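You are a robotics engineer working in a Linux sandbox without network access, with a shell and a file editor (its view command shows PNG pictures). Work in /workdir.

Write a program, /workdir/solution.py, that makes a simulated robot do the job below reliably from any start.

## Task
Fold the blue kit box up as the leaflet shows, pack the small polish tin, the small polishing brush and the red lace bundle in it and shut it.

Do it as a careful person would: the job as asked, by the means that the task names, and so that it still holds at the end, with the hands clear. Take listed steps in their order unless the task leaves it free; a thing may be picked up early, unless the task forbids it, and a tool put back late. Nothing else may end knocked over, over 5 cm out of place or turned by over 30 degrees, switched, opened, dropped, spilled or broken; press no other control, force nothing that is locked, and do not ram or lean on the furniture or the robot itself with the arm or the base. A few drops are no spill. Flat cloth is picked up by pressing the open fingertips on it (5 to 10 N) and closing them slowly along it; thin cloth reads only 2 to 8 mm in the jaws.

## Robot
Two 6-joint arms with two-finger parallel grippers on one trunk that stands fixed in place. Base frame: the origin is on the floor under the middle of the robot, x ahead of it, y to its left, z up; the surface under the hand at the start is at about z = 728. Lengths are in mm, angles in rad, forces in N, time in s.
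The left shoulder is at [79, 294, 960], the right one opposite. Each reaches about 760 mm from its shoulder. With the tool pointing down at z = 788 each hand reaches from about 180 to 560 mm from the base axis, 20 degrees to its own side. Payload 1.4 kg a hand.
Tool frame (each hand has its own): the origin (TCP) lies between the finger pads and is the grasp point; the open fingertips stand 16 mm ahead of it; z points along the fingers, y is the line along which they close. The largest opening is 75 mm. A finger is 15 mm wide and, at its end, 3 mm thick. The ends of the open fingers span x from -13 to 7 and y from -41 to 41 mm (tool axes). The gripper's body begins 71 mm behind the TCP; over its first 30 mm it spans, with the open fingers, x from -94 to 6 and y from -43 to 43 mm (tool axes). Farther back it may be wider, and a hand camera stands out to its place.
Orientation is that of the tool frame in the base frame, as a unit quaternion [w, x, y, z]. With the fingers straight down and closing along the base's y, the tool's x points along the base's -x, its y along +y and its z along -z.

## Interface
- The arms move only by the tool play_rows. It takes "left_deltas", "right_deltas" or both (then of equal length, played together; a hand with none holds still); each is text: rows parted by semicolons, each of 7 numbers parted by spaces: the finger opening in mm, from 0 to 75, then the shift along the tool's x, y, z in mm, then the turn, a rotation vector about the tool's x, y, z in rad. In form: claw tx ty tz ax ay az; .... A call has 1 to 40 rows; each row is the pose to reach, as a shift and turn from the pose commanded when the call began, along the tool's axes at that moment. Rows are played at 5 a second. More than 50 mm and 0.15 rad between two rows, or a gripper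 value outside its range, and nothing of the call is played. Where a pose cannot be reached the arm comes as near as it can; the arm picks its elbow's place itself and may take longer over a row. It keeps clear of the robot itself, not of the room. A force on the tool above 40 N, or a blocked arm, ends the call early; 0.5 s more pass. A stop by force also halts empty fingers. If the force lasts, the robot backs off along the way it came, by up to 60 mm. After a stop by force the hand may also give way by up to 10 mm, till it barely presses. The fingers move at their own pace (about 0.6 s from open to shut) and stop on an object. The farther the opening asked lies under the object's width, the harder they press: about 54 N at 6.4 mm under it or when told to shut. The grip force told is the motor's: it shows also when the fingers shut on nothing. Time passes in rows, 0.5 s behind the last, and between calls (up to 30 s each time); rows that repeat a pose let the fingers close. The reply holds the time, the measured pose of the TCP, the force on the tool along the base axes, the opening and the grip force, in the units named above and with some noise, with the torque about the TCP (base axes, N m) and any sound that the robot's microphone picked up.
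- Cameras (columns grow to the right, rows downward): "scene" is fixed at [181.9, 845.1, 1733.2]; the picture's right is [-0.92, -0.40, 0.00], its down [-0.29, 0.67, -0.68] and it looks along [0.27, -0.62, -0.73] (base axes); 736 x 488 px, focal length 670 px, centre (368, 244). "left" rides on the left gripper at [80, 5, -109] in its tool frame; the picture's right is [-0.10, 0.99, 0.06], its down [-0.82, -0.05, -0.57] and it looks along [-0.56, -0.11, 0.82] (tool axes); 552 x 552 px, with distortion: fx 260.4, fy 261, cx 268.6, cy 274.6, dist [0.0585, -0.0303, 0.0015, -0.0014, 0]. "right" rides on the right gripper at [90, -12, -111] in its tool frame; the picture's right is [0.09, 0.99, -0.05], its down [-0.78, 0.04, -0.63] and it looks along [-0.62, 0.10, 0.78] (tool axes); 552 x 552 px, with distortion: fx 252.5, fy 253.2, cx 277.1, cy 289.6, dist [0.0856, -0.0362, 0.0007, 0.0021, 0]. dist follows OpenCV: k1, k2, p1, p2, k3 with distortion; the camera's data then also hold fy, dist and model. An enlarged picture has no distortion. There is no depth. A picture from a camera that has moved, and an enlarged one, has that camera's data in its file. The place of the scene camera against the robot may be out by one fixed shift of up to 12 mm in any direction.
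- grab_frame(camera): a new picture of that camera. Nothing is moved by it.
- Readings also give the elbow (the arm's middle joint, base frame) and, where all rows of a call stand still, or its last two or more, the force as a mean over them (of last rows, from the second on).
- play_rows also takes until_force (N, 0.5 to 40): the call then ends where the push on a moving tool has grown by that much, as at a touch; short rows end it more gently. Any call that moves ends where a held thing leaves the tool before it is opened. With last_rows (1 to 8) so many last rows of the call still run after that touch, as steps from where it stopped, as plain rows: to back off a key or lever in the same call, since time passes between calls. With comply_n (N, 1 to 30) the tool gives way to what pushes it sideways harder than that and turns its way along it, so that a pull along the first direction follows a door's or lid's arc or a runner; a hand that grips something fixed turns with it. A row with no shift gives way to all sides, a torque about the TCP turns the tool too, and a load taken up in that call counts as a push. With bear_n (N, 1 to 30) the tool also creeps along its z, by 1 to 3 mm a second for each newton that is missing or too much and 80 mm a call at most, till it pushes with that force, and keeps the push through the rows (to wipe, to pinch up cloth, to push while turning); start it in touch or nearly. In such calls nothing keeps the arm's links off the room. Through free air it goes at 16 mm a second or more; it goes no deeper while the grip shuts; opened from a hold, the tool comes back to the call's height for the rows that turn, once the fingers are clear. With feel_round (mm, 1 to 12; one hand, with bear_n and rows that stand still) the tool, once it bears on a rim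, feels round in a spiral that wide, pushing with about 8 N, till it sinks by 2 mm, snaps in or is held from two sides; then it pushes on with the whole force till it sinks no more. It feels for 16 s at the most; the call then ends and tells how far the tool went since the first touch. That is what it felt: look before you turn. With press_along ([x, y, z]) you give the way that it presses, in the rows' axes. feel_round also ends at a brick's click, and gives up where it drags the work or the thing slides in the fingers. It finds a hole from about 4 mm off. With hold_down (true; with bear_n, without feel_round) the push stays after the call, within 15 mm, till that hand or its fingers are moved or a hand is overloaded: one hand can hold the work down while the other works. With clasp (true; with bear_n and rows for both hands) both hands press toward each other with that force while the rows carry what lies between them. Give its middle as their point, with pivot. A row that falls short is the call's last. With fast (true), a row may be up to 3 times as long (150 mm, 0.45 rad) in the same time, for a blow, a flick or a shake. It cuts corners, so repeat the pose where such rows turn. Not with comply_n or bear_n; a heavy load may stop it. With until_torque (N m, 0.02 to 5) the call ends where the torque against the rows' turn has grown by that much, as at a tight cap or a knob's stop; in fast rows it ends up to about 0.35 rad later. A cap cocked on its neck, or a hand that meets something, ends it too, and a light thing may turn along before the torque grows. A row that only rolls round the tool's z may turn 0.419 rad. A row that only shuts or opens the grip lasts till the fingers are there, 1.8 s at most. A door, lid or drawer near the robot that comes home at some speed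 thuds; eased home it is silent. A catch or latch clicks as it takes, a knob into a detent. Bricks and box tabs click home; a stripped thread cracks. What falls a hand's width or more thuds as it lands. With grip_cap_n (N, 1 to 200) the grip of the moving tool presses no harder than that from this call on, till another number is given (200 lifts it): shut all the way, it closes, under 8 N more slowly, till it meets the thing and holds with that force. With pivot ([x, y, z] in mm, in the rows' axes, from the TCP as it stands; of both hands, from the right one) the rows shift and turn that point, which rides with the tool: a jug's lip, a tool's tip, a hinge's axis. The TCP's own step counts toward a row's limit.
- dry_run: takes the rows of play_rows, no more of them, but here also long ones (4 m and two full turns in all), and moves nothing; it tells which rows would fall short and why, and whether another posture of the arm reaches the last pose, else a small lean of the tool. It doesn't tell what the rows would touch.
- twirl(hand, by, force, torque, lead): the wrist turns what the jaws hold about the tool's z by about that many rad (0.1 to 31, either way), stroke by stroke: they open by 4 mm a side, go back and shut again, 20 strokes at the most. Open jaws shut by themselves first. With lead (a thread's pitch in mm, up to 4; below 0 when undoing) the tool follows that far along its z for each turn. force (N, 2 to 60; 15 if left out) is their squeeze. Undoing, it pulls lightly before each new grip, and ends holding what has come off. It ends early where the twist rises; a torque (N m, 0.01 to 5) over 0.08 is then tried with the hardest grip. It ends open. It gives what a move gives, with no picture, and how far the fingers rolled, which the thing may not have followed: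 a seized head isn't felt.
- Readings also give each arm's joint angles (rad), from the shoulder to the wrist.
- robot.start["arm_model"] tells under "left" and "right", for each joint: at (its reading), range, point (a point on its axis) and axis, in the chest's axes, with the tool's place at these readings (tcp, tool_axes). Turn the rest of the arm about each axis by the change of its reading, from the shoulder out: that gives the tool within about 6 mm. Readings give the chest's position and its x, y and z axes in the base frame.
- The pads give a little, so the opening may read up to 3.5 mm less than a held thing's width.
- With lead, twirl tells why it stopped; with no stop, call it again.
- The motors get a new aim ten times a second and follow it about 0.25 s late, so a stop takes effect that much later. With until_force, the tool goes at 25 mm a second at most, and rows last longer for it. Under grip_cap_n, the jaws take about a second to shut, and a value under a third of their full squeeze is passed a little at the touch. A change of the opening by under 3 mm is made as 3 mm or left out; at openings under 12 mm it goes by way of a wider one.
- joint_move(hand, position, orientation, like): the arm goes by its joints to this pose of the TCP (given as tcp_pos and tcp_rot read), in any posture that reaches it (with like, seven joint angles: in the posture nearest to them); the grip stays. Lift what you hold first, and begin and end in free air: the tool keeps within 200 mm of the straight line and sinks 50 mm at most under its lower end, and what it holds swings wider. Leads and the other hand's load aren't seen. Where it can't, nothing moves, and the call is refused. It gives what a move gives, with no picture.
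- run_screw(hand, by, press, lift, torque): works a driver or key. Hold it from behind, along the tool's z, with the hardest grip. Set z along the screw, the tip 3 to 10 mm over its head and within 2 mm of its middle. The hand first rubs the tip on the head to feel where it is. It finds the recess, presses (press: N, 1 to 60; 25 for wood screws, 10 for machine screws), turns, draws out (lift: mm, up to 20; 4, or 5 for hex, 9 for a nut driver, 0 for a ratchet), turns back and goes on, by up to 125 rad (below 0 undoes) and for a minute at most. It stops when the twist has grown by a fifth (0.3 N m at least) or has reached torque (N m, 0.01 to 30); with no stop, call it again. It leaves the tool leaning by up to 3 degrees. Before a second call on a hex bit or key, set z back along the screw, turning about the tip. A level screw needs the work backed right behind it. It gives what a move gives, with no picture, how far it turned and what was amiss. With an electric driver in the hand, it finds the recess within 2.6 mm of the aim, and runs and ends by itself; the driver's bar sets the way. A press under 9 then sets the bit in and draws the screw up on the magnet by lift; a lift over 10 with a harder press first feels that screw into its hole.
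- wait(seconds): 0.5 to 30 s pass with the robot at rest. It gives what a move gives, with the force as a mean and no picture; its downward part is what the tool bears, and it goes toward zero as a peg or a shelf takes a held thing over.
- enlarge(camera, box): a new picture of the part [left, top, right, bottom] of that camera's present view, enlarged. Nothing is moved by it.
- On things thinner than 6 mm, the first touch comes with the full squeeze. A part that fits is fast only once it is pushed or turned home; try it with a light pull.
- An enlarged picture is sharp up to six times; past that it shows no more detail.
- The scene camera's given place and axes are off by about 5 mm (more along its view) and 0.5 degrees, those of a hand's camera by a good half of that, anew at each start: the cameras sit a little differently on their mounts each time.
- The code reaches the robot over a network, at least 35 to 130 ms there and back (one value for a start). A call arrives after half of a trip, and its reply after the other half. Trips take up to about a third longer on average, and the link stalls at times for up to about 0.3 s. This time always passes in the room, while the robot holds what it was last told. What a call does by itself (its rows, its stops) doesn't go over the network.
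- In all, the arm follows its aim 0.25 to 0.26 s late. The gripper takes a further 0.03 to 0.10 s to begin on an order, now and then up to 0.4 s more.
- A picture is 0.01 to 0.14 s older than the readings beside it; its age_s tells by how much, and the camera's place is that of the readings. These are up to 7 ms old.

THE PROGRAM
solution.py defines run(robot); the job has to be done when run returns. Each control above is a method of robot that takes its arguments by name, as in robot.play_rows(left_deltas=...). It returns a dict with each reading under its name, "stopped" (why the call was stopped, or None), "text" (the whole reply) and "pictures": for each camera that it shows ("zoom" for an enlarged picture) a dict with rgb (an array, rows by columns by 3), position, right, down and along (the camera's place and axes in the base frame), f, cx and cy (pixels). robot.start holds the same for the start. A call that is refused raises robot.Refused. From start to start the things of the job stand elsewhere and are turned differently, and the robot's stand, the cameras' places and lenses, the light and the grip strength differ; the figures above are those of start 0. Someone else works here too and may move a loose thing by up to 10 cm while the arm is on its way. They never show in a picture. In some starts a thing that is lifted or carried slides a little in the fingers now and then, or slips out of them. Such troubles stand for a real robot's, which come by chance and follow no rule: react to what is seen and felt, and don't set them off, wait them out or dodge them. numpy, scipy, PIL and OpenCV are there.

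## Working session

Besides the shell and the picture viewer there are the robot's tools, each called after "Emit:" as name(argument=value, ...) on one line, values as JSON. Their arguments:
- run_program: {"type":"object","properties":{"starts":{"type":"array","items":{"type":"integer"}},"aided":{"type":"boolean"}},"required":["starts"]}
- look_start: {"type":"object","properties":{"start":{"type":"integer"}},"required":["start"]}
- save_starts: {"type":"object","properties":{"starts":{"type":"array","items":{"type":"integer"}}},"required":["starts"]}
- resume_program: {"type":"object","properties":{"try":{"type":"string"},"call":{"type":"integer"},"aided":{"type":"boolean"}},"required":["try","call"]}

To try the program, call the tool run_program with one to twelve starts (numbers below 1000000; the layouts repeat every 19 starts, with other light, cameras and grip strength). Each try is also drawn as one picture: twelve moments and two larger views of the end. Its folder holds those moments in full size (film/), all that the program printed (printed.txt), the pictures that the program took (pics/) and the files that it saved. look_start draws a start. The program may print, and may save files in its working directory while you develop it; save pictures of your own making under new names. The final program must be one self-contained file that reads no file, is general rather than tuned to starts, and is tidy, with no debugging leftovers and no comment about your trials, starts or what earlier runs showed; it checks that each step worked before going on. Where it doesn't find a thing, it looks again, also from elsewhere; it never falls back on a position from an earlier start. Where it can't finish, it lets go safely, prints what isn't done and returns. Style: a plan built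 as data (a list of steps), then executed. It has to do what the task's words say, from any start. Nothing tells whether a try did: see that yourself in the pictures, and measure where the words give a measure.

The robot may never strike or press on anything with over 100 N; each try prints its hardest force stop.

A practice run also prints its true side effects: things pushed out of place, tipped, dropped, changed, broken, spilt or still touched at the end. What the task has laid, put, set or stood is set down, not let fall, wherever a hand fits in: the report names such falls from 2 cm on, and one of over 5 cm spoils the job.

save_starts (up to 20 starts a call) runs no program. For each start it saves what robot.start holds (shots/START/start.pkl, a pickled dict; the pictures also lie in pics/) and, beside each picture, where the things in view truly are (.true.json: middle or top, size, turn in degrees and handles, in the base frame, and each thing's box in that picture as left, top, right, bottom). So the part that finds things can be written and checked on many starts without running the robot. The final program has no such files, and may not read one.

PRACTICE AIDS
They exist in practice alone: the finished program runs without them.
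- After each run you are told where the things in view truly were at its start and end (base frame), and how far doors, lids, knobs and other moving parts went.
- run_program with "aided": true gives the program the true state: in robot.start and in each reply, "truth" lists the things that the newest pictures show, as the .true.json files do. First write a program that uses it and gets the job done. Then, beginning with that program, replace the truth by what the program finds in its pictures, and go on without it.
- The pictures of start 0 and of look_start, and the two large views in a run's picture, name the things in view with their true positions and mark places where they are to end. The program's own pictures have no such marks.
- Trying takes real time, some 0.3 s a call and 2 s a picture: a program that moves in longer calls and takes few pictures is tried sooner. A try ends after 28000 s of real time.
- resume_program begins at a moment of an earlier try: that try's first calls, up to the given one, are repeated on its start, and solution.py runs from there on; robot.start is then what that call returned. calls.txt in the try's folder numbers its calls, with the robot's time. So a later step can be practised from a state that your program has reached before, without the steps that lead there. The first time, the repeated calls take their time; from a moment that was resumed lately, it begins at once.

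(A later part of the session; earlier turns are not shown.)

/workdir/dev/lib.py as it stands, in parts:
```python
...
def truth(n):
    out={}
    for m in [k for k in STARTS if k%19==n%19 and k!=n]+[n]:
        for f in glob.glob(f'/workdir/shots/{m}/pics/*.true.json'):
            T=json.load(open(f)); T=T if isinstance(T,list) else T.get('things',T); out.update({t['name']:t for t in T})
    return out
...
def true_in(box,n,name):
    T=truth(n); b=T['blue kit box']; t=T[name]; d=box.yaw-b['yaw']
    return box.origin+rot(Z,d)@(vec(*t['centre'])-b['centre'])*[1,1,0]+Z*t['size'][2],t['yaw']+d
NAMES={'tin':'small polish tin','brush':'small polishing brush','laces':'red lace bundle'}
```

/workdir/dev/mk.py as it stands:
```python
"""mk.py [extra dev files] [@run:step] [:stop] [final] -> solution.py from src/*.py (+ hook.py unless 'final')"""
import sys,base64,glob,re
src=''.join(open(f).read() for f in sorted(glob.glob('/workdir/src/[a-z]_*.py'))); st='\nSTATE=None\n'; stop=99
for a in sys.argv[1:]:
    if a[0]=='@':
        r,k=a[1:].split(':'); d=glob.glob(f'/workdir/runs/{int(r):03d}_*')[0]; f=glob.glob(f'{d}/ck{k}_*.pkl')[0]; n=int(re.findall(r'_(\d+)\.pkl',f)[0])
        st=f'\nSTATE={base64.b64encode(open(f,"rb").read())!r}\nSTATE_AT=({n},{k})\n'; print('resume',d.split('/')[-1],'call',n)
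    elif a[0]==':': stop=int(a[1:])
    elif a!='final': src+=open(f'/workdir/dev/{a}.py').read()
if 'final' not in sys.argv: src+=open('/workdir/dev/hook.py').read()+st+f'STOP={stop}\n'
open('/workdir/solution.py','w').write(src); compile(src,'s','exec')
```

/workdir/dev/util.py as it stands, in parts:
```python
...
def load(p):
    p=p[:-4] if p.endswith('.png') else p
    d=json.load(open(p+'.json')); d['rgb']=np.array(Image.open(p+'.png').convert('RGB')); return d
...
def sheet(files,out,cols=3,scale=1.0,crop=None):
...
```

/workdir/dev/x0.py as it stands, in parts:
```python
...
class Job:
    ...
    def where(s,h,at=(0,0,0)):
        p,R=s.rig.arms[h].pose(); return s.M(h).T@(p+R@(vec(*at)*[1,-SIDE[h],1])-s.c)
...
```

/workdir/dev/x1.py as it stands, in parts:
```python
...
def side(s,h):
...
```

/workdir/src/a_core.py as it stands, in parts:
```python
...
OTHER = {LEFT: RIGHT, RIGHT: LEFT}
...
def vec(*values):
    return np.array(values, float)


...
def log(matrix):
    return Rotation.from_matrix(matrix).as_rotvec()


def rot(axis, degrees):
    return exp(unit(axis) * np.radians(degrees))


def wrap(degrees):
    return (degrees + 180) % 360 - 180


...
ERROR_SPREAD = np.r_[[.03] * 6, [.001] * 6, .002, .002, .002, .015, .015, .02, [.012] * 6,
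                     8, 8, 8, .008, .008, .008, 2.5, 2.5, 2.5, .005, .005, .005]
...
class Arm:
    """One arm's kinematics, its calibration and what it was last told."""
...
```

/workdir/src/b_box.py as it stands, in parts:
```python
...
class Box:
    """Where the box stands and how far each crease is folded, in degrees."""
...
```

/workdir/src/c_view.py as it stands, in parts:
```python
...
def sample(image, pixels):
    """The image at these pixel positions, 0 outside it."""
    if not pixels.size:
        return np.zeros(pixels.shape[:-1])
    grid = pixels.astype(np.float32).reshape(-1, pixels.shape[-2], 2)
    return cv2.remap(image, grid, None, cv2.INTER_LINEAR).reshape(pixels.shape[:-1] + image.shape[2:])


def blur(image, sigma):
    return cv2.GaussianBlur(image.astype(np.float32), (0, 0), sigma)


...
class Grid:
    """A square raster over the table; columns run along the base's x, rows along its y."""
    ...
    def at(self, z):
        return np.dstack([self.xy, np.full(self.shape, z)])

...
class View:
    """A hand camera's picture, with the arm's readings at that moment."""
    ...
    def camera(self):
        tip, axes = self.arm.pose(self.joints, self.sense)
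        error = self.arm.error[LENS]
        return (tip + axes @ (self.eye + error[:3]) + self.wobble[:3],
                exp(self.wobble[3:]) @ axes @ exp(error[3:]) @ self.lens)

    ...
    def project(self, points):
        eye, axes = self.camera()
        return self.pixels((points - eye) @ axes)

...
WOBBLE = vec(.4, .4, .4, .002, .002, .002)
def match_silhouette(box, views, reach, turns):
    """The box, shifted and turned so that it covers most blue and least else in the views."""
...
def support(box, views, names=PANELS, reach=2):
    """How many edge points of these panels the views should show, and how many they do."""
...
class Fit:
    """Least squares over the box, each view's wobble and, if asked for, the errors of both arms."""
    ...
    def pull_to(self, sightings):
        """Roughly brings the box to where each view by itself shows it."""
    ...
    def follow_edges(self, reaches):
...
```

Emit:
run_program(starts=[97,100,106,113,117,129,130])

```text
start 97: the program ran to its end; ended at 15 s after 12 calls; force stops 0; side effects: none; picture: runs/051_start97/film.png
truly, at the start (base frame, mm): blue kit box middle [401.0, -146.0, 736.0], turned -111.0 degrees; small polish tin middle [619.0, -14.0, 744.0], turned 15.0 degrees; blue kit box inside top [403.0, -146.0, 737.0], turned -111.0 degrees; small polishing brush middle [365.0, -393.0, 745.0], turned -65.0 degrees; red lace bundle middle [469.0, 147.0, 743.0], turned 63.0 degrees; blue kit box right side middle [358.0, -257.0, 736.0], turned to 0.0 degrees (shut 90.0, open 0.0); blue kit box right front ear middle [273.0, -223.0, 736.0], turned to -0.0 degrees (shut 90.0, open 0.0); blue kit box right back ear middle [441.0, -288.0, 736.0], turned to 0.0 degrees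 (shut 90.0, open 0.0); blue kit box front wall middle [318.0, -113.0, 736.0], turned to -0.0 degrees (shut 90.0, open 0.0); blue kit box wall top middle [294.0, -104.0, 736.0], turned to -0.0 degrees (shut 90.0, open 0.0); blue kit box back wall middle [485.0, -178.0, 736.0], turned to -0.0 degrees (shut 90.0, open 0.0); blue kit box inner wall middle [270.0, -95.0, 736.0], turned to -0.0 degrees (shut 90.0, open 0.0); blue kit box right lid wing middle [526.0, -310.0, 736.0], turned to 0.0 degrees (shut 90.0, open 0.0); shaped foam pad middle [386.0, -492.0, 739.0], turned 10.0 degrees; blue kit box lid middle [563.0, -208.0, 736.0], turned to -0.0 degrees (shut 90.0, open 0.0); blue kit box left side middle [444.0, -34.0, 736.0], turned to 0.0 degrees (shut 90.0, open 0.0)
truly, at the end (base frame, mm): blue kit box middle [401.0, -146.0, 736.0], turned -111.0 degrees; small polish tin middle [619.0, -14.0, 744.0], turned 15.0 degrees; blue kit box inside top [403.0, -146.0, 737.0], turned -111.0 degrees; small polishing brush middle [365.0, -393.0, 745.0], turned -65.0 degrees; red lace bundle middle [469.0, 147.0, 743.0], turned 63.0 degrees; blue kit box back wall middle [485.0, -178.0, 736.0], turned to -0.0 degrees (shut 90.0, open 0.0); blue kit box right back ear middle [441.0, -288.0, 736.0], turned to 0.0 degrees (shut 90.0, open 0.0); blue kit box lid middle [563.0, -208.0, 736.0], turned to -0.0 degrees (shut 90.0, open 0.0); blue kit box right lid wing middle [526.0, -310.0, 736.0], turned to 0.0 degrees (shut 90.0, open 0.0); blue kit box right side middle [358.0, -257.0, 736.0], turned to 0.0 degrees (shut 90.0, open 0.0); blue kit box lid flap middle [637.0, -237.0, 736.0], turned to 0.0 degrees (shut 90.0, open 0.0); blue kit box left back ear middle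 [527.0, -67.0, 736.0], turned to 0.0 degrees (shut 90.0, open 0.0); blue kit box left lid wing middle [605.0, -108.0, 736.0], turned to 0.0 degrees (shut 90.0, open 0.0); blue kit box left side middle [444.0, -34.0, 736.0], turned to 0.0 degrees (shut 90.0, open 0.0); blue kit box front wall middle [318.0, -113.0, 736.0], turned to -0.0 degrees (shut 90.0, open 0.0); blue kit box right front ear middle [273.0, -223.0, 736.0], turned to -0.0 degrees (shut 90.0, open 0.0)
truly, parts that move: blue kit box right side turns from 90 (shut) to 0 (open) degrees: 0 at the start, 0 to 0 on the way, 0 at the end; blue kit box right front ear turns from 90 (shut) to 0 (open) degrees: -0 at the start, -0 to -0 on the way, -0 at the end; blue kit box right back ear turns from 90 (shut) to 0 (open) degrees: 0 at the start, 0 to 0 on the way, 0 at the end; blue kit box front wall turns from 90 (shut) to 0 (open) degrees: -0 at the start, -0 to -0 on the way, -0 at the end; blue kit box wall top turns from 90 (shut) to 0 (open) degrees: -0 at the start, -0 to -0 on the way, -0 at the end; blue kit box back wall turns from 90 (shut) to 0 (open) degrees: -0 at the start, -0 to -0 on the way, -0 at the end; blue kit box inner wall turns from 90 (shut) to 0 (open) degrees: -0 at the start, -0 to -0 on the way, -0 at the end; blue kit box right lid wing turns from 90 (shut) to 0 (open) degrees: 0 at the start, 0 to 0 on the way, 0 at the end

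start 100: the program ran to its end; ended at 14 s after 12 calls; force stops 0; side effects: none; picture: runs/051_start100/film.png
truly, at the start (base frame, mm): blue kit box middle [482.0, 107.0, 730.0], turned -16.0 degrees; small polish tin middle [363.0, 406.0, 738.0], turned -130.0 degrees; blue kit box inside top [483.0, 108.0, 731.0], turned -16.0 degrees; small polishing brush middle [459.0, 476.0, 739.0], turned 10.0 degrees; red lace bundle middle [356.0, -140.0, 737.0], turned -4.0 degrees; blue kit box left front ear middle [343.0, 50.0, 730.0], turned to -0.0 degrees (shut 90.0, open 0.0); blue kit box left lid wing middle [424.0, 305.0, 730.0], turned to 0.0 degrees (shut 90.0, open 0.0); blue kit box inner wall middle [444.0, -29.0, 730.0], turned to 0.0 degrees (shut 90.0, open 0.0); blue kit box wall top middle [451.0, -4.0, 730.0], turned to -0.0 degrees (shut 90.0, open 0.0); blue kit box front wall middle [458.0, 21.0, 730.0], turned to -0.0 degrees (shut 90.0, open 0.0); blue kit box left side middle [367.0, 139.0, 730.0], turned to 0.0 degrees (shut 90.0, open 0.0); blue kit box lid flap middle [550.0, 350.0, 730.0], turned to 0.0 degrees (shut 90.0, open 0.0); blue kit box left back ear middle [391.0, 224.0, 730.0], turned to 0.0 degrees (shut 90.0, open 0.0); blue kit box lid middle [528.0, 274.0, 730.0], turned to -0.0 degrees (shut 90.0, open 0.0); blue kit box back wall middle [506.0, 193.0, 730.0], turned to -0.0 degrees (shut 90.0, open 0.0); shaped foam pad middle [473.0, -217.0, 733.0], turned 21.0 degrees
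truly, at the end (base frame, mm): blue kit box middle [482.0, 107.0, 730.0], turned -16.0 degrees; small polish tin middle [363.0, 406.0, 738.0], turned -130.0 degrees; blue kit box inside top [483.0, 108.0, 731.0], turned -16.0 degrees; small polishing brush middle [459.0, 476.0, 739.0], turned 10.0 degrees; red lace bundle middle [356.0, -140.0, 737.0], turned -4.0 degrees; shaped foam pad middle [473.0, -217.0, 733.0], turned 21.0 degrees; blue kit box back wall middle [506.0, 193.0, 730.0], turned to -0.0 degrees (shut 90.0, open 0.0); blue kit box lid middle [528.0, 274.0, 730.0], turned to -0.0 degrees (shut 90.0, open 0.0); blue kit box left back ear middle [391.0, 224.0, 730.0], turned to 0.0 degrees (shut 90.0, open 0.0); blue kit box left lid wing middle [424.0, 305.0, 730.0], turned to 0.0 degrees (shut 90.0, open 0.0); small white sole middle [555.0, -326.0, 733.0], turned 29.0 degrees; red lock pin middle [392.0, -337.0, 737.0], turned -120.0 degrees; blue kit box left side middle [367.0, 139.0, 730.0], turned to 0.0 degrees (shut 90.0, open 0.0); blue kit box lid flap middle [550.0, 350.0, 730.0], turned to 0.0 degrees (shut 90.0, open 0.0); blue kit box right back ear middle [620.0, 160.0, 730.0], turned to 0.0 degrees (shut 90.0, open 0.0); blue kit box right lid wing middle [634.0, 247.0, 730.0], turned to 0.0 degrees (shut 90.0, open 0.0)
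truly, parts that move: blue kit box left front ear turns from 90 (shut) to 0 (open) degrees: -0 at the start, -0 to -0 on the way, -0 at the end; blue kit box left lid wing turns from 90 (shut) to 0 (open) degrees: 0 at the start, 0 to 0 on the way, 0 at the end; blue kit box inner wall turns from 90 (shut) to 0 (open) degrees: 0 at the start, 0 to 0 on the way, 0 at the end; blue kit box wall top turns from 90 (shut) to 0 (open) degrees: -0 at the start, -0 to -0 on the way, -0 at the end; blue kit box front wall turns from 90 (shut) to 0 (open) degrees: -0 at the start, -0 to -0 on the way, -0 at the end; blue kit box left side turns from 90 (shut) to 0 (open) degrees: 0 at the start, 0 to 0 on the way, 0 at the end; blue kit box lid flap turns from 90 (shut) to 0 (open) degrees: 0 at the start, 0 to 0 on the way, 0 at the end; blue kit box left back ear turns from 90 (shut) to 0 (open) degrees: 0 at the start, 0 to 0 on the way, 0 at the end

start 106: the program ran to its end; ended at 13 s after 12 calls; force stops 0; side effects: none; picture: runs/051_start106/film.png
truly, at the start (base frame, mm): blue kit box middle [467.0, 95.0, 728.0], turned -155.0 degrees; small polish tin middle [406.0, 353.0, 736.0], turned 175.0 degrees; blue kit box inside top [467.0, 94.0, 729.0], turned -155.0 degrees; small polishing brush middle [320.0, 318.0, 737.0], turned -171.0 degrees; red lace bundle middle [369.0, -274.0, 735.0], turned -166.0 degrees; blue kit box right side middle [359.0, 44.0, 728.0], turned to 0.0 degrees (shut 90.0, open 0.0); blue kit box right back ear middle [397.0, -36.0, 728.0], turned to 0.0 degrees (shut 90.0, open 0.0); blue kit box right front ear middle [320.0, 127.0, 728.0], turned to -0.0 degrees (shut 90.0, open 0.0); blue kit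 box inner wall middle [406.0, 222.0, 728.0], turned to 0.0 degrees (shut 90.0, open 0.0); blue kit box wall top middle [417.0, 199.0, 728.0], turned to -0.0 degrees (shut 90.0, open 0.0); blue kit box right lid wing middle [444.0, -111.0, 728.0], turned to 0.0 degrees (shut 90.0, open 0.0); blue kit box front wall middle [428.0, 176.0, 728.0], turned to -0.0 degrees (shut 90.0, open 0.0); blue kit box back wall middle [505.0, 14.0, 728.0], turned to -0.0 degrees (shut 90.0, open 0.0); blue kit box lid middle [541.0, -61.0, 728.0], turned to -0.0 degrees (shut 90.0, open 0.0); blue kit box left front ear middle [535.0, 229.0, 728.0], turned to -0.0 degrees (shut 90.0, open 0.0); blue kit box lid flap middle [575.0, -133.0, 728.0], turned to 0.0 degrees (shut 90.0, open 0.0)
truly, at the end (base frame, mm): blue kit box middle [467.0, 95.0, 728.0], turned -155.0 degrees; small polish tin middle [406.0, 353.0, 736.0], turned 175.0 degrees; blue kit box inside top [467.0, 94.0, 729.0], turned -155.0 degrees; small polishing brush middle [320.0, 318.0, 737.0], turned -171.0 degrees; red lace bundle middle [369.0, -274.0, 735.0], turned -166.0 degrees; blue kit box left front ear middle [535.0, 229.0, 728.0], turned to -0.0 degrees (shut 90.0, open 0.0); shaped foam pad middle [491.0, -307.0, 731.0], turned 33.0 degrees; blue kit box wall top middle [417.0, 199.0, 728.0], turned to -0.0 degrees (shut 90.0, open 0.0); blue kit box front wall middle [428.0, 176.0, 728.0], turned to -0.0 degrees (shut 90.0, open 0.0); blue kit box inner wall middle [406.0, 222.0, 728.0], turned to 0.0 degrees (shut 90.0, open 0.0); blue kit box right lid wing middle [444.0, -111.0, 728.0], turned to 0.0 degrees (shut 90.0, open 0.0); blue kit box left side middle [574.0, 146.0, 728.0], turned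 to 0.0 degrees (shut 90.0, open 0.0); blue kit box lid flap middle [575.0, -133.0, 728.0], turned to 0.0 degrees (shut 90.0, open 0.0); blue kit box lid middle [541.0, -61.0, 728.0], turned to -0.0 degrees (shut 90.0, open 0.0); blue kit box right front ear middle [320.0, 127.0, 728.0], turned to -0.0 degrees (shut 90.0, open 0.0); small white sole middle [504.0, -432.0, 731.0], turned 7.0 degrees
truly, parts that move: blue kit box right side turns from 90 (shut) to 0 (open) degrees: 0 at the start, 0 to 0 on the way, 0 at the end; blue kit box right back ear turns from 90 (shut) to 0 (open) degrees: 0 at the start, 0 to 0 on the way, 0 at the end; blue kit box right front ear turns from 90 (shut) to 0 (open) degrees: -0 at the start, -0 to -0 on the way, -0 at the end; blue kit box inner wall turns from 90 (shut) to 0 (open) degrees: 0 at the start, 0 to 0 on the way, 0 at the end; blue kit box wall top turns from 90 (shut) to 0 (open) degrees: -0 at the start, -0 to -0 on the way, -0 at the end; blue kit box right lid wing turns from 90 (shut) to 0 (open) degrees: 0 at the start, 0 to 0 on the way, 0 at the end; blue kit box front wall turns from 90 (shut) to 0 (open) degrees: -0 at the start, -0 to -0 on the way, -0 at the end; blue kit box back wall turns from 90 (shut) to 0 (open) degrees: -0 at the start, -0 to -0 on the way, -0 at the end

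start 113: the program ran to its end; ended at 13 s after 12 calls; force stops 0; side effects: none; picture: runs/051_start113/film.png
truly, at the start (base frame, mm): blue kit box middle [406.0, 29.0, 732.0], turned 74.0 degrees; small polish tin middle [579.0, 231.0, 740.0], turned 83.0 degrees; blue kit box inside top [404.0, 30.0, 734.0], turned 74.0 degrees; small polishing brush middle [677.0, 299.0, 742.0], turned 105.0 degrees; red lace bundle middle [459.0, -193.0, 740.0], turned -171.0 degrees; blue kit box left back ear middle [288.0, -60.0, 732.0], turned to 0.0 degrees (shut 90.0, open 0.0); blue kit box left side middle [373.0, -85.0, 732.0], turned to 0.0 degrees (shut 90.0, open 0.0); blue kit box left lid wing middle [207.0, -26.0, 732.0], turned to 0.0 degrees (shut 90.0, open 0.0); blue kit box right lid wing middle [267.0, 183.0, 732.0], turned to 0.0 degrees (shut 90.0, open 0.0); blue kit box right back ear middle [354.0, 168.0, 732.0], turned to 0.0 degrees (shut 90.0, open 0.0); blue kit box left front ear middle [461.0, -111.0, 732.0], turned to 0.0 degrees (shut 90.0, open 0.0); blue kit box back wall middle [320.0, 54.0, 732.0], turned to 0.0 degrees (shut 90.0, open 0.0); blue kit box right side middle [439.0, 144.0, 732.0], turned to -0.0 degrees (shut 90.0, open 0.0); blue kit box lid middle [239.0, 77.0, 732.0], turned to -0.0 degrees (shut 90.0, open 0.0); blue kit box front wall middle [492.0, 4.0, 732.0], turned to 0.0 degrees (shut 90.0, open 0.0); shaped foam pad middle [434.0, -298.0, 736.0], turned 3.0 degrees
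truly, at the end (base frame, mm): blue kit box middle [406.0, 29.0, 732.0], turned 74.0 degrees; small polish tin middle [579.0, 231.0, 740.0], turned 83.0 degrees; blue kit box inside top [404.0, 30.0, 734.0], turned 74.0 degrees; small polishing brush middle [677.0, 299.0, 742.0], turned 105.0 degrees; red lace bundle middle [459.0, -193.0, 740.0], turned -171.0 degrees; shaped foam pad middle [434.0, -298.0, 736.0], turned 3.0 degrees; blue kit box right side middle [439.0, 144.0, 732.0], turned to -0.0 degrees (shut 90.0, open 0.0); blue kit box left front ear middle [461.0, -111.0, 732.0], turned to 0.0 degrees (shut 90.0, open 0.0); blue kit box right front ear middle [527.0, 118.0, 732.0], turned to -0.0 degrees (shut 90.0, open 0.0); blue kit box right back ear middle [354.0, 168.0, 732.0], turned to 0.0 degrees (shut 90.0, open 0.0); blue kit box left side middle [373.0, -85.0, 732.0], turned to 0.0 degrees (shut 90.0, open 0.0); small white sole middle [435.0, -421.0, 736.0], turned -5.0 degrees; blue kit box front wall middle [492.0, 4.0, 732.0], turned to 0.0 degrees (shut 90.0, open 0.0); blue kit box right lid wing middle [267.0, 183.0, 732.0], turned to 0.0 degrees (shut 90.0, open 0.0); blue kit box inner wall middle [541.0, -10.0, 732.0], turned to 0.0 degrees (shut 90.0, open 0.0); blue kit box wall top middle [516.0, -3.0, 732.0], turned to 0.0 degrees (shut 90.0, open 0.0)
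truly, parts that move: blue kit box left back ear turns from 90 (shut) to 0 (open) degrees: 0 at the start, 0 to 0 on the way, 0 at the end; blue kit box left side turns from 90 (shut) to 0 (open) degrees: 0 at the start, 0 to 0 on the way, 0 at the end; blue kit box left lid wing turns from 90 (shut) to 0 (open) degrees: 0 at the start, 0 to 0 on the way, 0 at the end; blue kit box right lid wing turns from 90 (shut) to 0 (open) degrees: 0 at the start, 0 to 0 on the way, 0 at the end; blue kit box right back ear turns from 90 (shut) to 0 (open) degrees: 0 at the start, 0 to 0 on the way, 0 at the end; blue kit box left front ear turns from 90 (shut) to 0 (open) degrees: 0 at the start, 0 to 0 on the way, 0 at the end; blue kit box back wall turns from 90 (shut) to 0 (open) degrees: 0 at the start, 0 to 0 on the way, 0 at the end; blue kit box right side turns from 90 (shut) to 0 (open) degrees: -0 at the start, -0 to -0 on the way, -0 at the end

start 117: the program ran to its end; ended at 14 s after 12 calls; force stops 0; side effects: none; picture: runs/051_start117/film.png
truly, at the start (base frame, mm): blue kit box middle [260.0, 155.0, 724.0], turned -75.0 degrees; small polish tin middle [292.0, 358.0, 732.0], turned -107.0 degrees; blue kit box inside top [262.0, 156.0, 725.0], turned -75.0 degrees; small polishing brush middle [301.0, -183.0, 733.0], turned -64.0 degrees; red lace bundle middle [550.0, 427.0, 731.0], turned -175.0 degrees; blue kit box right side middle [292.0, 40.0, 724.0], turned to 0.0 degrees (shut 90.0, open 0.0); blue kit box right front ear middle [203.0, 16.0, 724.0], turned to -0.0 degrees (shut 90.0, open 0.0); blue kit box left lid wing middle [401.0, 307.0, 724.0], turned to 0.0 degrees (shut 90.0, open 0.0); blue kit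 box left back ear middle [314.0, 294.0, 724.0], turned to 0.0 degrees (shut 90.0, open 0.0); blue kit box right back ear middle [377.0, 64.0, 724.0], turned to 0.0 degrees (shut 90.0, open 0.0); blue kit box front wall middle [174.0, 132.0, 724.0], turned to -0.0 degrees (shut 90.0, open 0.0); blue kit box wall top middle [149.0, 125.0, 724.0], turned to -0.0 degrees (shut 90.0, open 0.0); blue kit box inner wall middle [125.0, 118.0, 724.0], turned to -0.0 degrees (shut 90.0, open 0.0); blue kit box back wall middle [346.0, 179.0, 724.0], turned to -0.0 degrees (shut 90.0, open 0.0); blue kit box left side middle [229.0, 270.0, 724.0], turned to 0.0 degrees (shut 90.0, open 0.0); blue kit box lid middle [427.0, 201.0, 724.0], turned to -0.0 degrees (shut 90.0, open 0.0)
truly, at the end (base frame, mm): blue kit box middle [260.0, 155.0, 724.0], turned -75.0 degrees; small polish tin middle [292.0, 358.0, 732.0], turned -107.0 degrees; blue kit box inside top [262.0, 156.0, 725.0], turned -75.0 degrees; small polishing brush middle [301.0, -183.0, 733.0], turned -64.0 degrees; red lace bundle middle [550.0, 427.0, 731.0], turned -175.0 degrees; blue kit box lid flap middle [504.0, 222.0, 724.0], turned to 0.0 degrees (shut 90.0, open 0.0); blue kit box lid middle [427.0, 201.0, 724.0], turned to -0.0 degrees (shut 90.0, open 0.0); shaped foam pad middle [397.0, -260.0, 727.0], turned 13.0 degrees; blue kit box left lid wing middle [401.0, 307.0, 724.0], turned to 0.0 degrees (shut 90.0, open 0.0); blue kit box right lid wing middle [459.0, 97.0, 724.0], turned to 0.0 degrees (shut 90.0, open 0.0); blue kit box back wall middle [346.0, 179.0, 724.0], turned to -0.0 degrees (shut 90.0, open 0.0); small white sole middle [420.0, -374.0, 727.0], turned -10.0 degrees; blue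 kit box left back ear middle [314.0, 294.0, 724.0], turned to 0.0 degrees (shut 90.0, open 0.0); box leaflet middle [721.0, 249.0, 855.0], turned -85.0 degrees; blue kit box right back ear middle [377.0, 64.0, 724.0], turned to 0.0 degrees (shut 90.0, open 0.0); blue kit box left side middle [229.0, 270.0, 724.0], turned to 0.0 degrees (shut 90.0, open 0.0)
truly, parts that move: blue kit box right side turns from 90 (shut) to 0 (open) degrees: 0 at the start, 0 to 0 on the way, 0 at the end; blue kit box right front ear turns from 90 (shut) to 0 (open) degrees: -0 at the start, -0 to -0 on the way, -0 at the end; blue kit box left lid wing turns from 90 (shut) to 0 (open) degrees: 0 at the start, 0 to 0 on the way, 0 at the end; blue kit box left back ear turns from 90 (shut) to 0 (open) degrees: 0 at the start, 0 to 0 on the way, 0 at the end; blue kit box right back ear turns from 90 (shut) to 0 (open) degrees: 0 at the start, 0 to 0 on the way, 0 at the end; blue kit box front wall turns from 90 (shut) to 0 (open) degrees: -0 at the start, -0 to -0 on the way, -0 at the end; blue kit box wall top turns from 90 (shut) to 0 (open) degrees: -0 at the start, -0 to -0 on the way, -0 at the end; blue kit box inner wall turns from 90 (shut) to 0 (open) degrees: -0 at the start, -0 to -0 on the way, -0 at the end

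start 129: the program ran to its end; ended at 13 s after 12 calls; force stops 0; side effects: none; picture: runs/051_start129/film.png
truly, at the start (base frame, mm): blue kit box middle [463.0, -5.0, 739.0], turned -92.0 degrees; small polish tin middle [688.0, 190.0, 747.0], turned 60.0 degrees; blue kit box inside top [465.0, -5.0, 741.0], turned -92.0 degrees; small polishing brush middle [452.0, 231.0, 749.0], turned 128.0 degrees; red lace bundle middle [455.0, -267.0, 747.0], turned -139.0 degrees; blue kit box left front ear middle [376.0, 118.0, 739.0], turned to -0.0 degrees (shut 90.0, open 0.0); blue kit box left side middle [468.0, 115.0, 739.0], turned to 0.0 degrees (shut 90.0, open 0.0); blue kit box right front ear middle [367.0, -120.0, 739.0], turned to -0.0 degrees (shut 90.0, open 0.0); blue kit box wall top middle [348.0, 0.0, 739.0], turned to -0.0 degrees (shut 90.0, open 0.0); blue kit box inner wall middle [323.0, 1.0, 739.0], turned to 0.0 degrees (shut 90.0, open 0.0); blue kit box front wall middle [374.0, -1.0, 739.0], turned to -0.0 degrees (shut 90.0, open 0.0); blue kit box right side middle [458.0, -124.0, 739.0], turned to 0.0 degrees (shut 90.0, open 0.0); blue kit box left back ear middle [556.0, 111.0, 739.0], turned to 0.0 degrees (shut 90.0, open 0.0); blue kit box right back ear middle [547.0, -127.0, 739.0], turned to 0.0 degrees (shut 90.0, open 0.0); blue kit box back wall middle [552.0, -8.0, 739.0], turned to -0.0 degrees (shut 90.0, open 0.0); blue kit box left lid wing middle [643.0, 97.0, 739.0], turned to 0.0 degrees (shut 90.0, open 0.0)
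truly, at the end (base frame, mm): blue kit box middle [463.0, -5.0, 739.0], turned -92.0 degrees; small polish tin middle [688.0, 190.0, 747.0], turned 60.0 degrees; blue kit box inside top [465.0, -5.0, 741.0], turned -92.0 degrees; small polishing brush middle [452.0, 231.0, 749.0], turned 128.0 degrees; red lace bundle middle [455.0, -267.0, 747.0], turned -139.0 degrees; blue kit box right side middle [458.0, -124.0, 739.0], turned to 0.0 degrees (shut 90.0, open 0.0); blue kit box left side middle [468.0, 115.0, 739.0], turned to 0.0 degrees (shut 90.0, open 0.0); blue kit box right back ear middle [547.0, -127.0, 739.0], turned to 0.0 degrees (shut 90.0, open 0.0); blue kit box left back ear middle [556.0, 111.0, 739.0], turned to 0.0 degrees (shut 90.0, open 0.0); blue kit box right front ear middle [367.0, -120.0, 739.0], turned to -0.0 degrees (shut 90.0, open 0.0); blue kit box left front ear middle [376.0, 118.0, 739.0], turned to -0.0 degrees (shut 90.0, open 0.0); blue kit box right lid wing middle [635.0, -120.0, 739.0], turned to 0.0 degrees (shut 90.0, open 0.0); blue kit box left lid wing middle [643.0, 97.0, 739.0], turned to 0.0 degrees (shut 90.0, open 0.0); shaped foam pad middle [389.0, -422.0, 743.0], turned 19.0 degrees; blue kit box back wall middle [552.0, -8.0, 739.0], turned to -0.0 degrees (shut 90.0, open 0.0); blue kit box front wall middle [374.0, -1.0, 739.0], turned to -0.0 degrees (shut 90.0, open 0.0)
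truly, parts that move: blue kit box left front ear turns from 90 (shut) to 0 (open) degrees: -0 at the start, -0 to -0 on the way, -0 at the end; blue kit box left side turns from 90 (shut) to 0 (open) degrees: 0 at the start, 0 to 0 on the way, 0 at the end; blue kit box right front ear turns from 90 (shut) to 0 (open) degrees: -0 at the start, -0 to -0 on the way, -0 at the end; blue kit box wall top turns from 90 (shut) to 0 (open) degrees: -0 at the start, -0 to -0 on the way, -0 at the end; blue kit box inner wall turns from 90 (shut) to 0 (open) degrees: 0 at the start, 0 to 0 on the way, 0 at the end; blue kit box front wall turns from 90 (shut) to 0 (open) degrees: -0 at the start, -0 to -0 on the way, -0 at the end; blue kit box right side turns from 90 (shut) to 0 (open) degrees: 0 at the start, 0 to 0 on the way, 0 at the end; blue kit box left back ear turns from 90 (shut) to 0 (open) degrees: 0 at the start, 0 to 0 on the way, 0 at the end

start 130: the program ran to its end; ended at 15 s after 12 calls; force stops 0; side effects: none; picture: runs/051_start130/film.png
truly, at the start (base frame, mm): blue kit box middle [328.0, 116.0, 731.0], turned -73.0 degrees; small polish tin middle [220.0, 425.0, 739.0], turned -59.0 degrees; blue kit box inside top [330.0, 116.0, 733.0], turned -73.0 degrees; small polishing brush middle [389.0, 404.0, 741.0], turned 5.0 degrees; red lace bundle middle [436.0, -64.0, 739.0], turned -164.0 degrees; blue kit box right front ear middle [276.0, -25.0, 731.0], turned to -0.0 degrees (shut 90.0, open 0.0); blue kit box front wall middle [243.0, 89.0, 731.0], turned to -0.0 degrees (shut 90.0, open 0.0); blue kit box wall top middle [218.0, 82.0, 731.0], turned to -0.0 degrees (shut 90.0, open 0.0); blue kit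 box inner wall middle [194.0, 74.0, 731.0], turned to 0.0 degrees (shut 90.0, open 0.0); blue kit box right side middle [363.0, 2.0, 731.0], turned to 0.0 degrees (shut 90.0, open 0.0); blue kit box left front ear middle [205.0, 202.0, 731.0], turned to -0.0 degrees (shut 90.0, open 0.0); blue kit box right back ear middle [448.0, 28.0, 731.0], turned to 0.0 degrees (shut 90.0, open 0.0); blue kit box back wall middle [414.0, 142.0, 731.0], turned to -0.0 degrees (shut 90.0, open 0.0); blue kit box left back ear middle [378.0, 256.0, 731.0], turned to 0.0 degrees (shut 90.0, open 0.0); blue kit box left side middle [293.0, 230.0, 731.0], turned to 0.0 degrees (shut 90.0, open 0.0); blue kit box left lid wing middle [464.0, 272.0, 731.0], turned to 0.0 degrees (shut 90.0, open 0.0)
truly, at the end (base frame, mm): blue kit box middle [328.0, 116.0, 731.0], turned -73.0 degrees; blue kit box inside top [330.0, 116.0, 733.0], turned -73.0 degrees; small polishing brush middle [389.0, 404.0, 741.0], turned 5.0 degrees; red lace bundle middle [436.0, -64.0, 739.0], turned -164.0 degrees; shaped foam pad middle [442.0, -198.0, 735.0], turned -9.0 degrees; blue kit box left lid wing middle [464.0, 272.0, 731.0], turned to 0.0 degrees (shut 90.0, open 0.0); blue kit box lid middle [494.0, 167.0, 731.0], turned to -0.0 degrees (shut 90.0, open 0.0); small white sole middle [479.0, -324.0, 735.0], turned 18.0 degrees; blue kit box lid flap middle [570.0, 190.0, 731.0], turned to 0.0 degrees (shut 90.0, open 0.0); blue kit box back wall middle [414.0, 142.0, 731.0], turned to -0.0 degrees (shut 90.0, open 0.0); blue kit box left back ear middle [378.0, 256.0, 731.0], turned to 0.0 degrees (shut 90.0, open 0.0); blue kit box right lid wing middle [529.0, 64.0, 731.0], turned to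 0.0 degrees (shut 90.0, open 0.0); blue kit box left side middle [293.0, 230.0, 731.0], turned to 0.0 degrees (shut 90.0, open 0.0); blue kit box right back ear middle [448.0, 28.0, 731.0], turned to 0.0 degrees (shut 90.0, open 0.0); box leaflet middle [737.0, 138.0, 863.0], turned -87.0 degrees; red lock pin middle [319.0, -390.0, 739.0], turned -60.0 degrees
truly, parts that move: blue kit box right front ear turns from 90 (shut) to 0 (open) degrees: -0 at the start, -0 to -0 on the way, -0 at the end; blue kit box front wall turns from 90 (shut) to 0 (open) degrees: -0 at the start, -0 to -0 on the way, -0 at the end; blue kit box wall top turns from 90 (shut) to 0 (open) degrees: -0 at the start, -0 to -0 on the way, -0 at the end; blue kit box inner wall turns from 90 (shut) to 0 (open) degrees: 0 at the start, 0 to 0 on the way, 0 at the end; blue kit box right side turns from 90 (shut) to 0 (open) degrees: 0 at the start, 0 to 0 on the way, 0 at the end; blue kit box left front ear turns from 90 (shut) to 0 (open) degrees: -0 at the start, -0 to -0 on the way, -0 at the end; blue kit box right back ear turns from 90 (shut) to 0 (open) degrees: 0 at the start, 0 to 0 on the way, 0 at the end; blue kit box back wall turns from 90 (shut) to 0 (open) degrees: -0 at the start, -0 to -0 on the way, -0 at the end
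```

```bash
cd /workdir/dev
cat >> lib.py <<'E'
def survey(n,run='051'):
    s=pickle.load(open(f'/workdir/shots/{n}/start.pkl','rb')); arms={h:Arm(h,s) for h in HANDS}; views=[]
    for h,pic,st in pickle.load(open(f'/workdir/runs/{run}_start{n}/survey.pkl','rb')):
        for k,a in arms.items(): a.joints,a.sense,a.gap=st[k]
        views.append(View(pic,arms[h],arms[OTHER[h]]))
    box=match_silhouette(Box((420,0,728),0),views,300,range(0,360,6))[0]
    S={v:match_silhouette(box,[v],60,range(-12,13,3)) for v in views}
    good={v:s[0] for v,s in S.items() if s[1]>25000}
    fit=Fit(box,list(good),[300,300,8,60]+[.01]*14,{a:np.diag(ERROR_SPREAD**2) for a in arms.values()})
    fit.pull_to(good); fit.follow_edges((16,12,8,5,3,3)); return arms,views,box
SURV=(97,100,106,113,117,129,130)
E
cat > t3.py <<'E'
from lib import *
ims=[]
for n in SURV:
    arms,views,box=survey(n); T=truth(n)['blue kit box']; e=box.origin-T['centre']+[0,0,1.5]; sp=[support(box,[v]) for v in views]
    print(n,e,round(wrap(box.yaw-T['yaw']),1),' '.join('%d/%d'%(m,d) for d,m in sp),np.array([np.abs(v.wobble/WOBBLE).max() for v in views]))
    g=Grid((470,0),vec(330,600),2); P=g.at(box.origin[2]); W=[];I=[];E=[]
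    for v in views:
        px=v.project(P); f=cv2.erode(sample(v.free,px),np.ones((5,5))); eye=v.camera()[0]
        W.append((f>.99)*((eye[2]-P[...,2])/np.linalg.norm(P-eye,axis=-1))); I.append(sample(v.rgb,px))
        l=np.log(blur(I[-1],.8)+8); E.append(cv2.dilate(np.hypot(cv2.Sobel(l,-1,1,0),cv2.Sobel(l,-1,0,1)).max(-1)/8,np.ones((3,3))))
    W=np.array(W);I=np.array(I);E=np.array(E); k=np.argsort(-W,0)
    im=np.take_along_axis(I,k[:1,...,None],0)[0]; Ek=np.where(np.take_along_axis(W,k[:3],0)>.5,np.take_along_axis(E,k[:3],0),1).min(0)
    if n!=117: ims+=[np.concatenate([im,np.dstack([np.clip(Ek*2500,0,255)]*3)],1).astype(np.uint8)[::-1]]
sheet(ims,'/tmp/s.png',3,.9)
E
python3 t3.py
```

```text
97 [-3.9  3.3 -3.6] -0.3 260/264 220/227 32/32 180/189 166/168 273/297 72/79 239/250 [0.  0.3 0.  0.2 0.  0.3 0.  0.2]
100 [-3.4 -6.3  1.5] -0.5 336/342 219/221 224/226 71/73 341/345 160/162 228/230 172/175 [0.5 0.4 0.4 0.  0.4 0.4 0.3 0.1]
106 [-9.  -2.7 -1. ] -0.3 373/378 224/227 141/145 158/159 143/143 205/208 242/246 133/133 [0.2 0.2 0.1 0.2 0.4 0.2 0.3 0.1]
113 [-6.9  5.5 -1.3] 0.6 240/275 224/227 149/161 106/108 129/144 206/237 152/194 182/204 [0.1 0.2 0.2 0.1 0.4 0.3 0.4 0.2]
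117 [ 5.4 -1.1  5.8] -0.2 227/229 6/98 159/159 0/0 250/254 29/76 261/294 2/40 [0.3 0.  0.2 0.  0.6 0.  0.6 0. ]
129 [-14.4  -2.   -5.5] -1.2 223/227 211/215 153/156 143/149 124/129 116/120 143/151 102/108 [0.2 0.3 0.1 0.1 0.2 0.4 0.2 0.1]
130 [10.1 -1.   1.4] -1.9 169/172 160/168 150/151 26/26 160/162 132/132 222/224 63/66 [0.3 0.2 0.3 0.  0.2 0.2 0.2 0. ]
```

View /tmp/s.png

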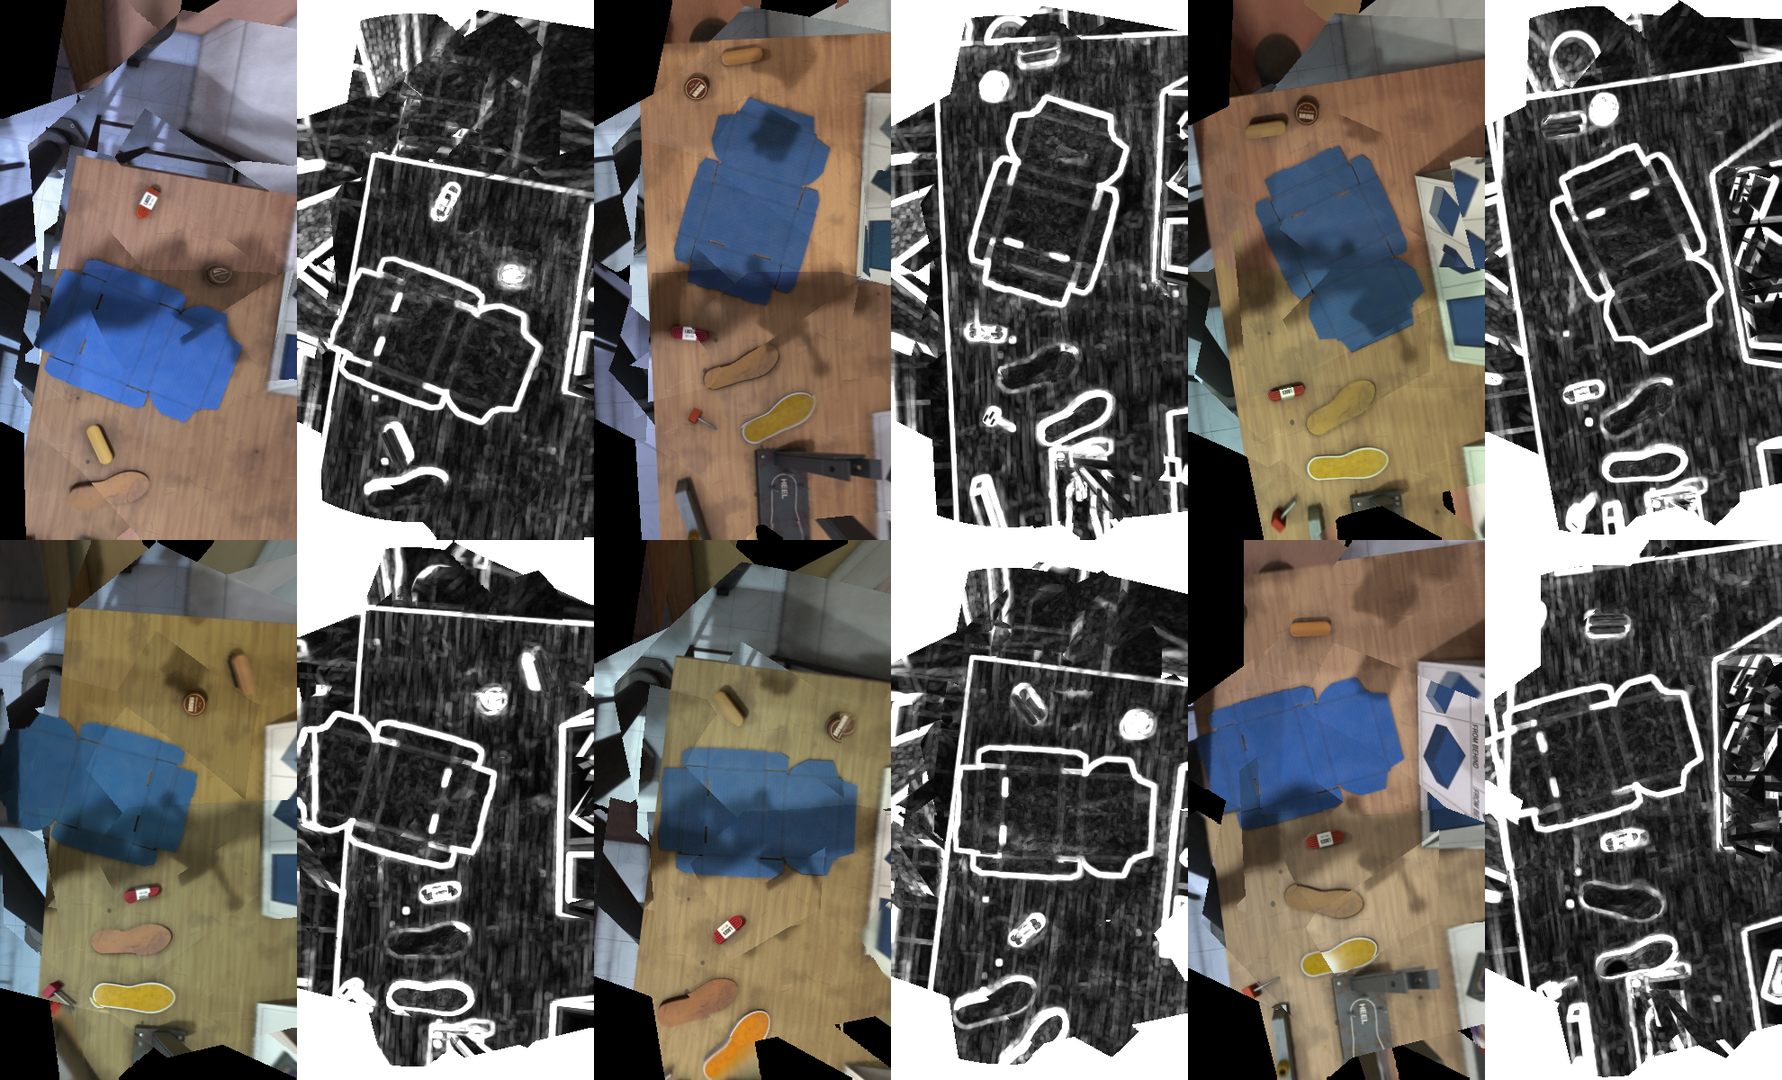

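```bash
cd /workdir/src; cat > d_things.py <<'E'


# ------------------------------------------------- finding the things to pack

def ring(size, off, count):
    """Points round an upright capsule of this length and width, by so much outside its outline."""
    radius, half = size[1] / 2, (size[0] - size[1]) / 2
    along = np.arange(count // 2) / (count // 2) * (np.pi * radius + 2 * half)
    angle = np.minimum(along / radius, np.pi)
    x = half - np.maximum(along - np.pi * radius, 0) + (radius + off) * np.sin(angle)
    return np.r_[(side := np.c_[x, -(radius + off) * np.cos(angle)]), -side]


def weakest(values, share):
    """The mean of the smallest values along the first axis."""
    return np.sort(values, axis=0)[:int(share * len(values))].mean(0)


def tin_likeness(probe, size):
    """A dark rim all round, with pale lettering inside it."""
    rim = probe('light', ring(size, -1, 16))
    return np.minimum(weakest(probe('light', ring(size, 11, 16)) - rim, .5),
                      probe('light', ring(size, -20, 6)).mean(0) - rim.mean(0))


def brush_likeness(probe, size):
    """Even, yellowish wood that is lighter than the shade round it."""
    inner, outer = (probe('light', p) + probe('yellow', p) for p in (ring(size, -5, 20), ring(size, 2, 20)))
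    return weakest(inner - outer, .5) - probe('red', ring(size, -9, 10)).std(0) * 2


def laces_likeness(probe, size):
    """Two red ends with a white band between them."""
    ends = probe('red', [(x, y) for x in (-27, -20, 20, 27) for y in (-8, 8)] + [(-35, 0), (35, 0)])
    band = probe('red', [(x, y) for x in (-8, 8) for y in (-8, 8)])
    return weakest(ends, .7) - np.maximum(probe('red', ring(size, 6, 16)).mean(0), band.mean(0) + .2)


@dataclass(frozen=True)
class Thing:
    name: str
    size: tuple
    likeness: callable
    least: float            # the likeness under which it counts as not seen
    column: float           # where along the box it is packed


TIN = Thing('polish tin', (51, 51, 19), tin_likeness, .12, 0)
BRUSH = Thing('polishing brush', (86, 30, 22), brush_likeness, .08, 55)
LACES = Thing('lace bundle', (80, 27, 18), laces_likeness, .3, 55)
THINGS = TIN, BRUSH, LACES


def likeness_maps(thing, views, grid, z, headings):
    """How much each cell looks like the thing at each heading, over the views that see it from above."""
    margin = int(60 / grid.cell) + 1
    rows, columns = grid.shape
    reach = (vec(columns, rows) / 2 + margin) * grid.cell
    wide = Grid(grid.corner - margin * grid.cell + reach, reach, grid.cell)
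    total, weights = np.zeros((len(headings), rows, columns)), np.full(grid.shape, .1)
    for view in views:
        points, eye = wide.at(z + thing.size[2] - 3), view.camera()[0]
        pixels = view.project(points)
        seen = cv2.distanceTransform(np.uint8(sample(view.free, pixels) > .5), cv2.DIST_L2, 3) * grid.cell
        steep = (eye[2] - z) / np.linalg.norm(eye - grid.at(z), axis=-1)
        weight = (seen[margin:-margin, margin:-margin] > thing.size[0] / 2) * np.clip(steep - .55, 0, 1) ** 2 * 5
        if not weight.any():
            continue
        red, green, blue = np.moveaxis(np.log(blur(sample(view.rgb, pixels), 1.3 / grid.cell) + 6), -1, 0)
        maps = {'light': green, 'yellow': (red + green) / 2 - blue, 'red': red - green}
        for k, heading in enumerate(headings):
            def probe(kind, spots):
                spots = np.asarray(spots) @ rot(Z, heading)[:2, :2].T / grid.cell + margin + vec(columns - 1, rows - 1) / 2
                return np.array([cv2.getRectSubPix(maps[kind], (columns, rows), tuple(spot)) for spot in spots])
            total[k] += weight * thing.likeness(probe, thing.size)
        weights += weight
    return total / weights


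@dataclass
class Place:
    """The middle of a thing's underside, and the heading of its long side."""
    at: np.ndarray
    heading: float

    def outline(self, thing, margin=0):
        return ring(thing.size, margin, 20) @ rot(Z, self.heading)[:2, :2].T + self.at[:2]


def find_thing(thing, views, grid, z, allowed=True):
    """Where on the grid the views show the thing, or None."""
    headings = np.arange(0, 180, 180 if thing is TIN else 10)
    for _ in range(2):
        maps = likeness_maps(thing, views, grid, z, headings) * allowed
        k, *cell = np.unravel_index(maps.argmax(), maps.shape)
        place = Place(vec(*grid.xy[tuple(cell)], z), headings[k])
        grid, headings, allowed = Grid(place.at, 6, 1), place.heading + np.arange(-8, 9, 2), True
    return place if maps.max() > thing.least else None
E
cd ../dev; cat > t4.py <<'E'
from lib import *
ims=[]
for n in SURV:
    arms,views,box=survey(n); z=box.origin[2]; g=Grid((460,30),vec(300,550),2.5); out=[]; t0=time.time()
    for th,k in zip(THINGS,NAMES):
        p,yaw=true_in(box,n,NAMES[k]); H=np.arange(0,180,180 if th is TIN else 10); m=likeness_maps(th,views,g,z,H); mm=m.max(0); near=np.linalg.norm(g.xy-p[:2],axis=-1)<35
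        c=np.unravel_index((mm*near).argmax(),mm.shape); f=np.unravel_index((mm*~near).argmax(),mm.shape)
        out.append('%s %.2f %s %d | %.2f %s'%(k,mm[c],g.xy[c]-p[:2],(H[m[:,c[0],c[1]].argmax()]-yaw+90)%180-90,mm[f],g.xy[f].astype(int)))
    print(n,*out,'%.1f'%(time.time()-t0),sep='   ')
E
python3 t4.py
```

```text
97   tin 0.02 [-8.3  4.4] -14 | 0.10 [465 147]   brush 0.50 [ 0.2 -0.4] -4 | 0.13 [485 242]   laces 0.51 [-1.6  0.1] -2 | 0.03 [340  17]   4.3
100   tin 0.21 [10.2 -3.3] -49 | 0.08 [ 675 -435]   brush 0.26 [1.1 0.1] 0 | 0.04 [170 197]   laces 0.60 [-0.4  2.7] 4 | 0.02 [610 340]   3.9
106   tin 0.14 [ 1.9 -0.5] 5 | 0.06 [ 355 -272]   brush 0.31 [ 3.  -0.9] 1 | 0.07 [655 175]   laces 0.58 [-0.9  3.8] -3 | 0.05 [522 245]   3.8
113   tin 0.24 [-2.5 -0.8] -83 | 0.08 [255 297]   brush 0.04 [-4.8 -2.3] 4 | 0.05 [ 475 -405]   laces 0.62 [0.6 1.9] 0 | 0.04 [535 132]   3.9
117   tin 0.09 [14.3 -6.8] -72 | 0.09 [ 490 -495]   brush 0.13 [22.5 11.8] -5 | 0.07 [640 195]   laces 0.48 [ 1.  -2.2] -4 | 0.03 [542 162]   3.8
129   tin 0.10 [-7.6  1.7] -58 | 0.10 [ 435 -267]   brush 0.23 [-0.  -1.6] 3 | 0.05 [185 202]   laces 0.81 [ 2.3 -1.2] 0 | 0.05 [ 427 -312]   4.0
130   tin 0.00 [ -80.2 -947.3] 60 | 0.11 [ 607 -382]   brush 0.38 [-0.9 -0.8] -3 | 0.09 [ 432 -350]   laces 0.54 [-0.2  0.9] -4 | 0.05 [695 237]   3.9
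```

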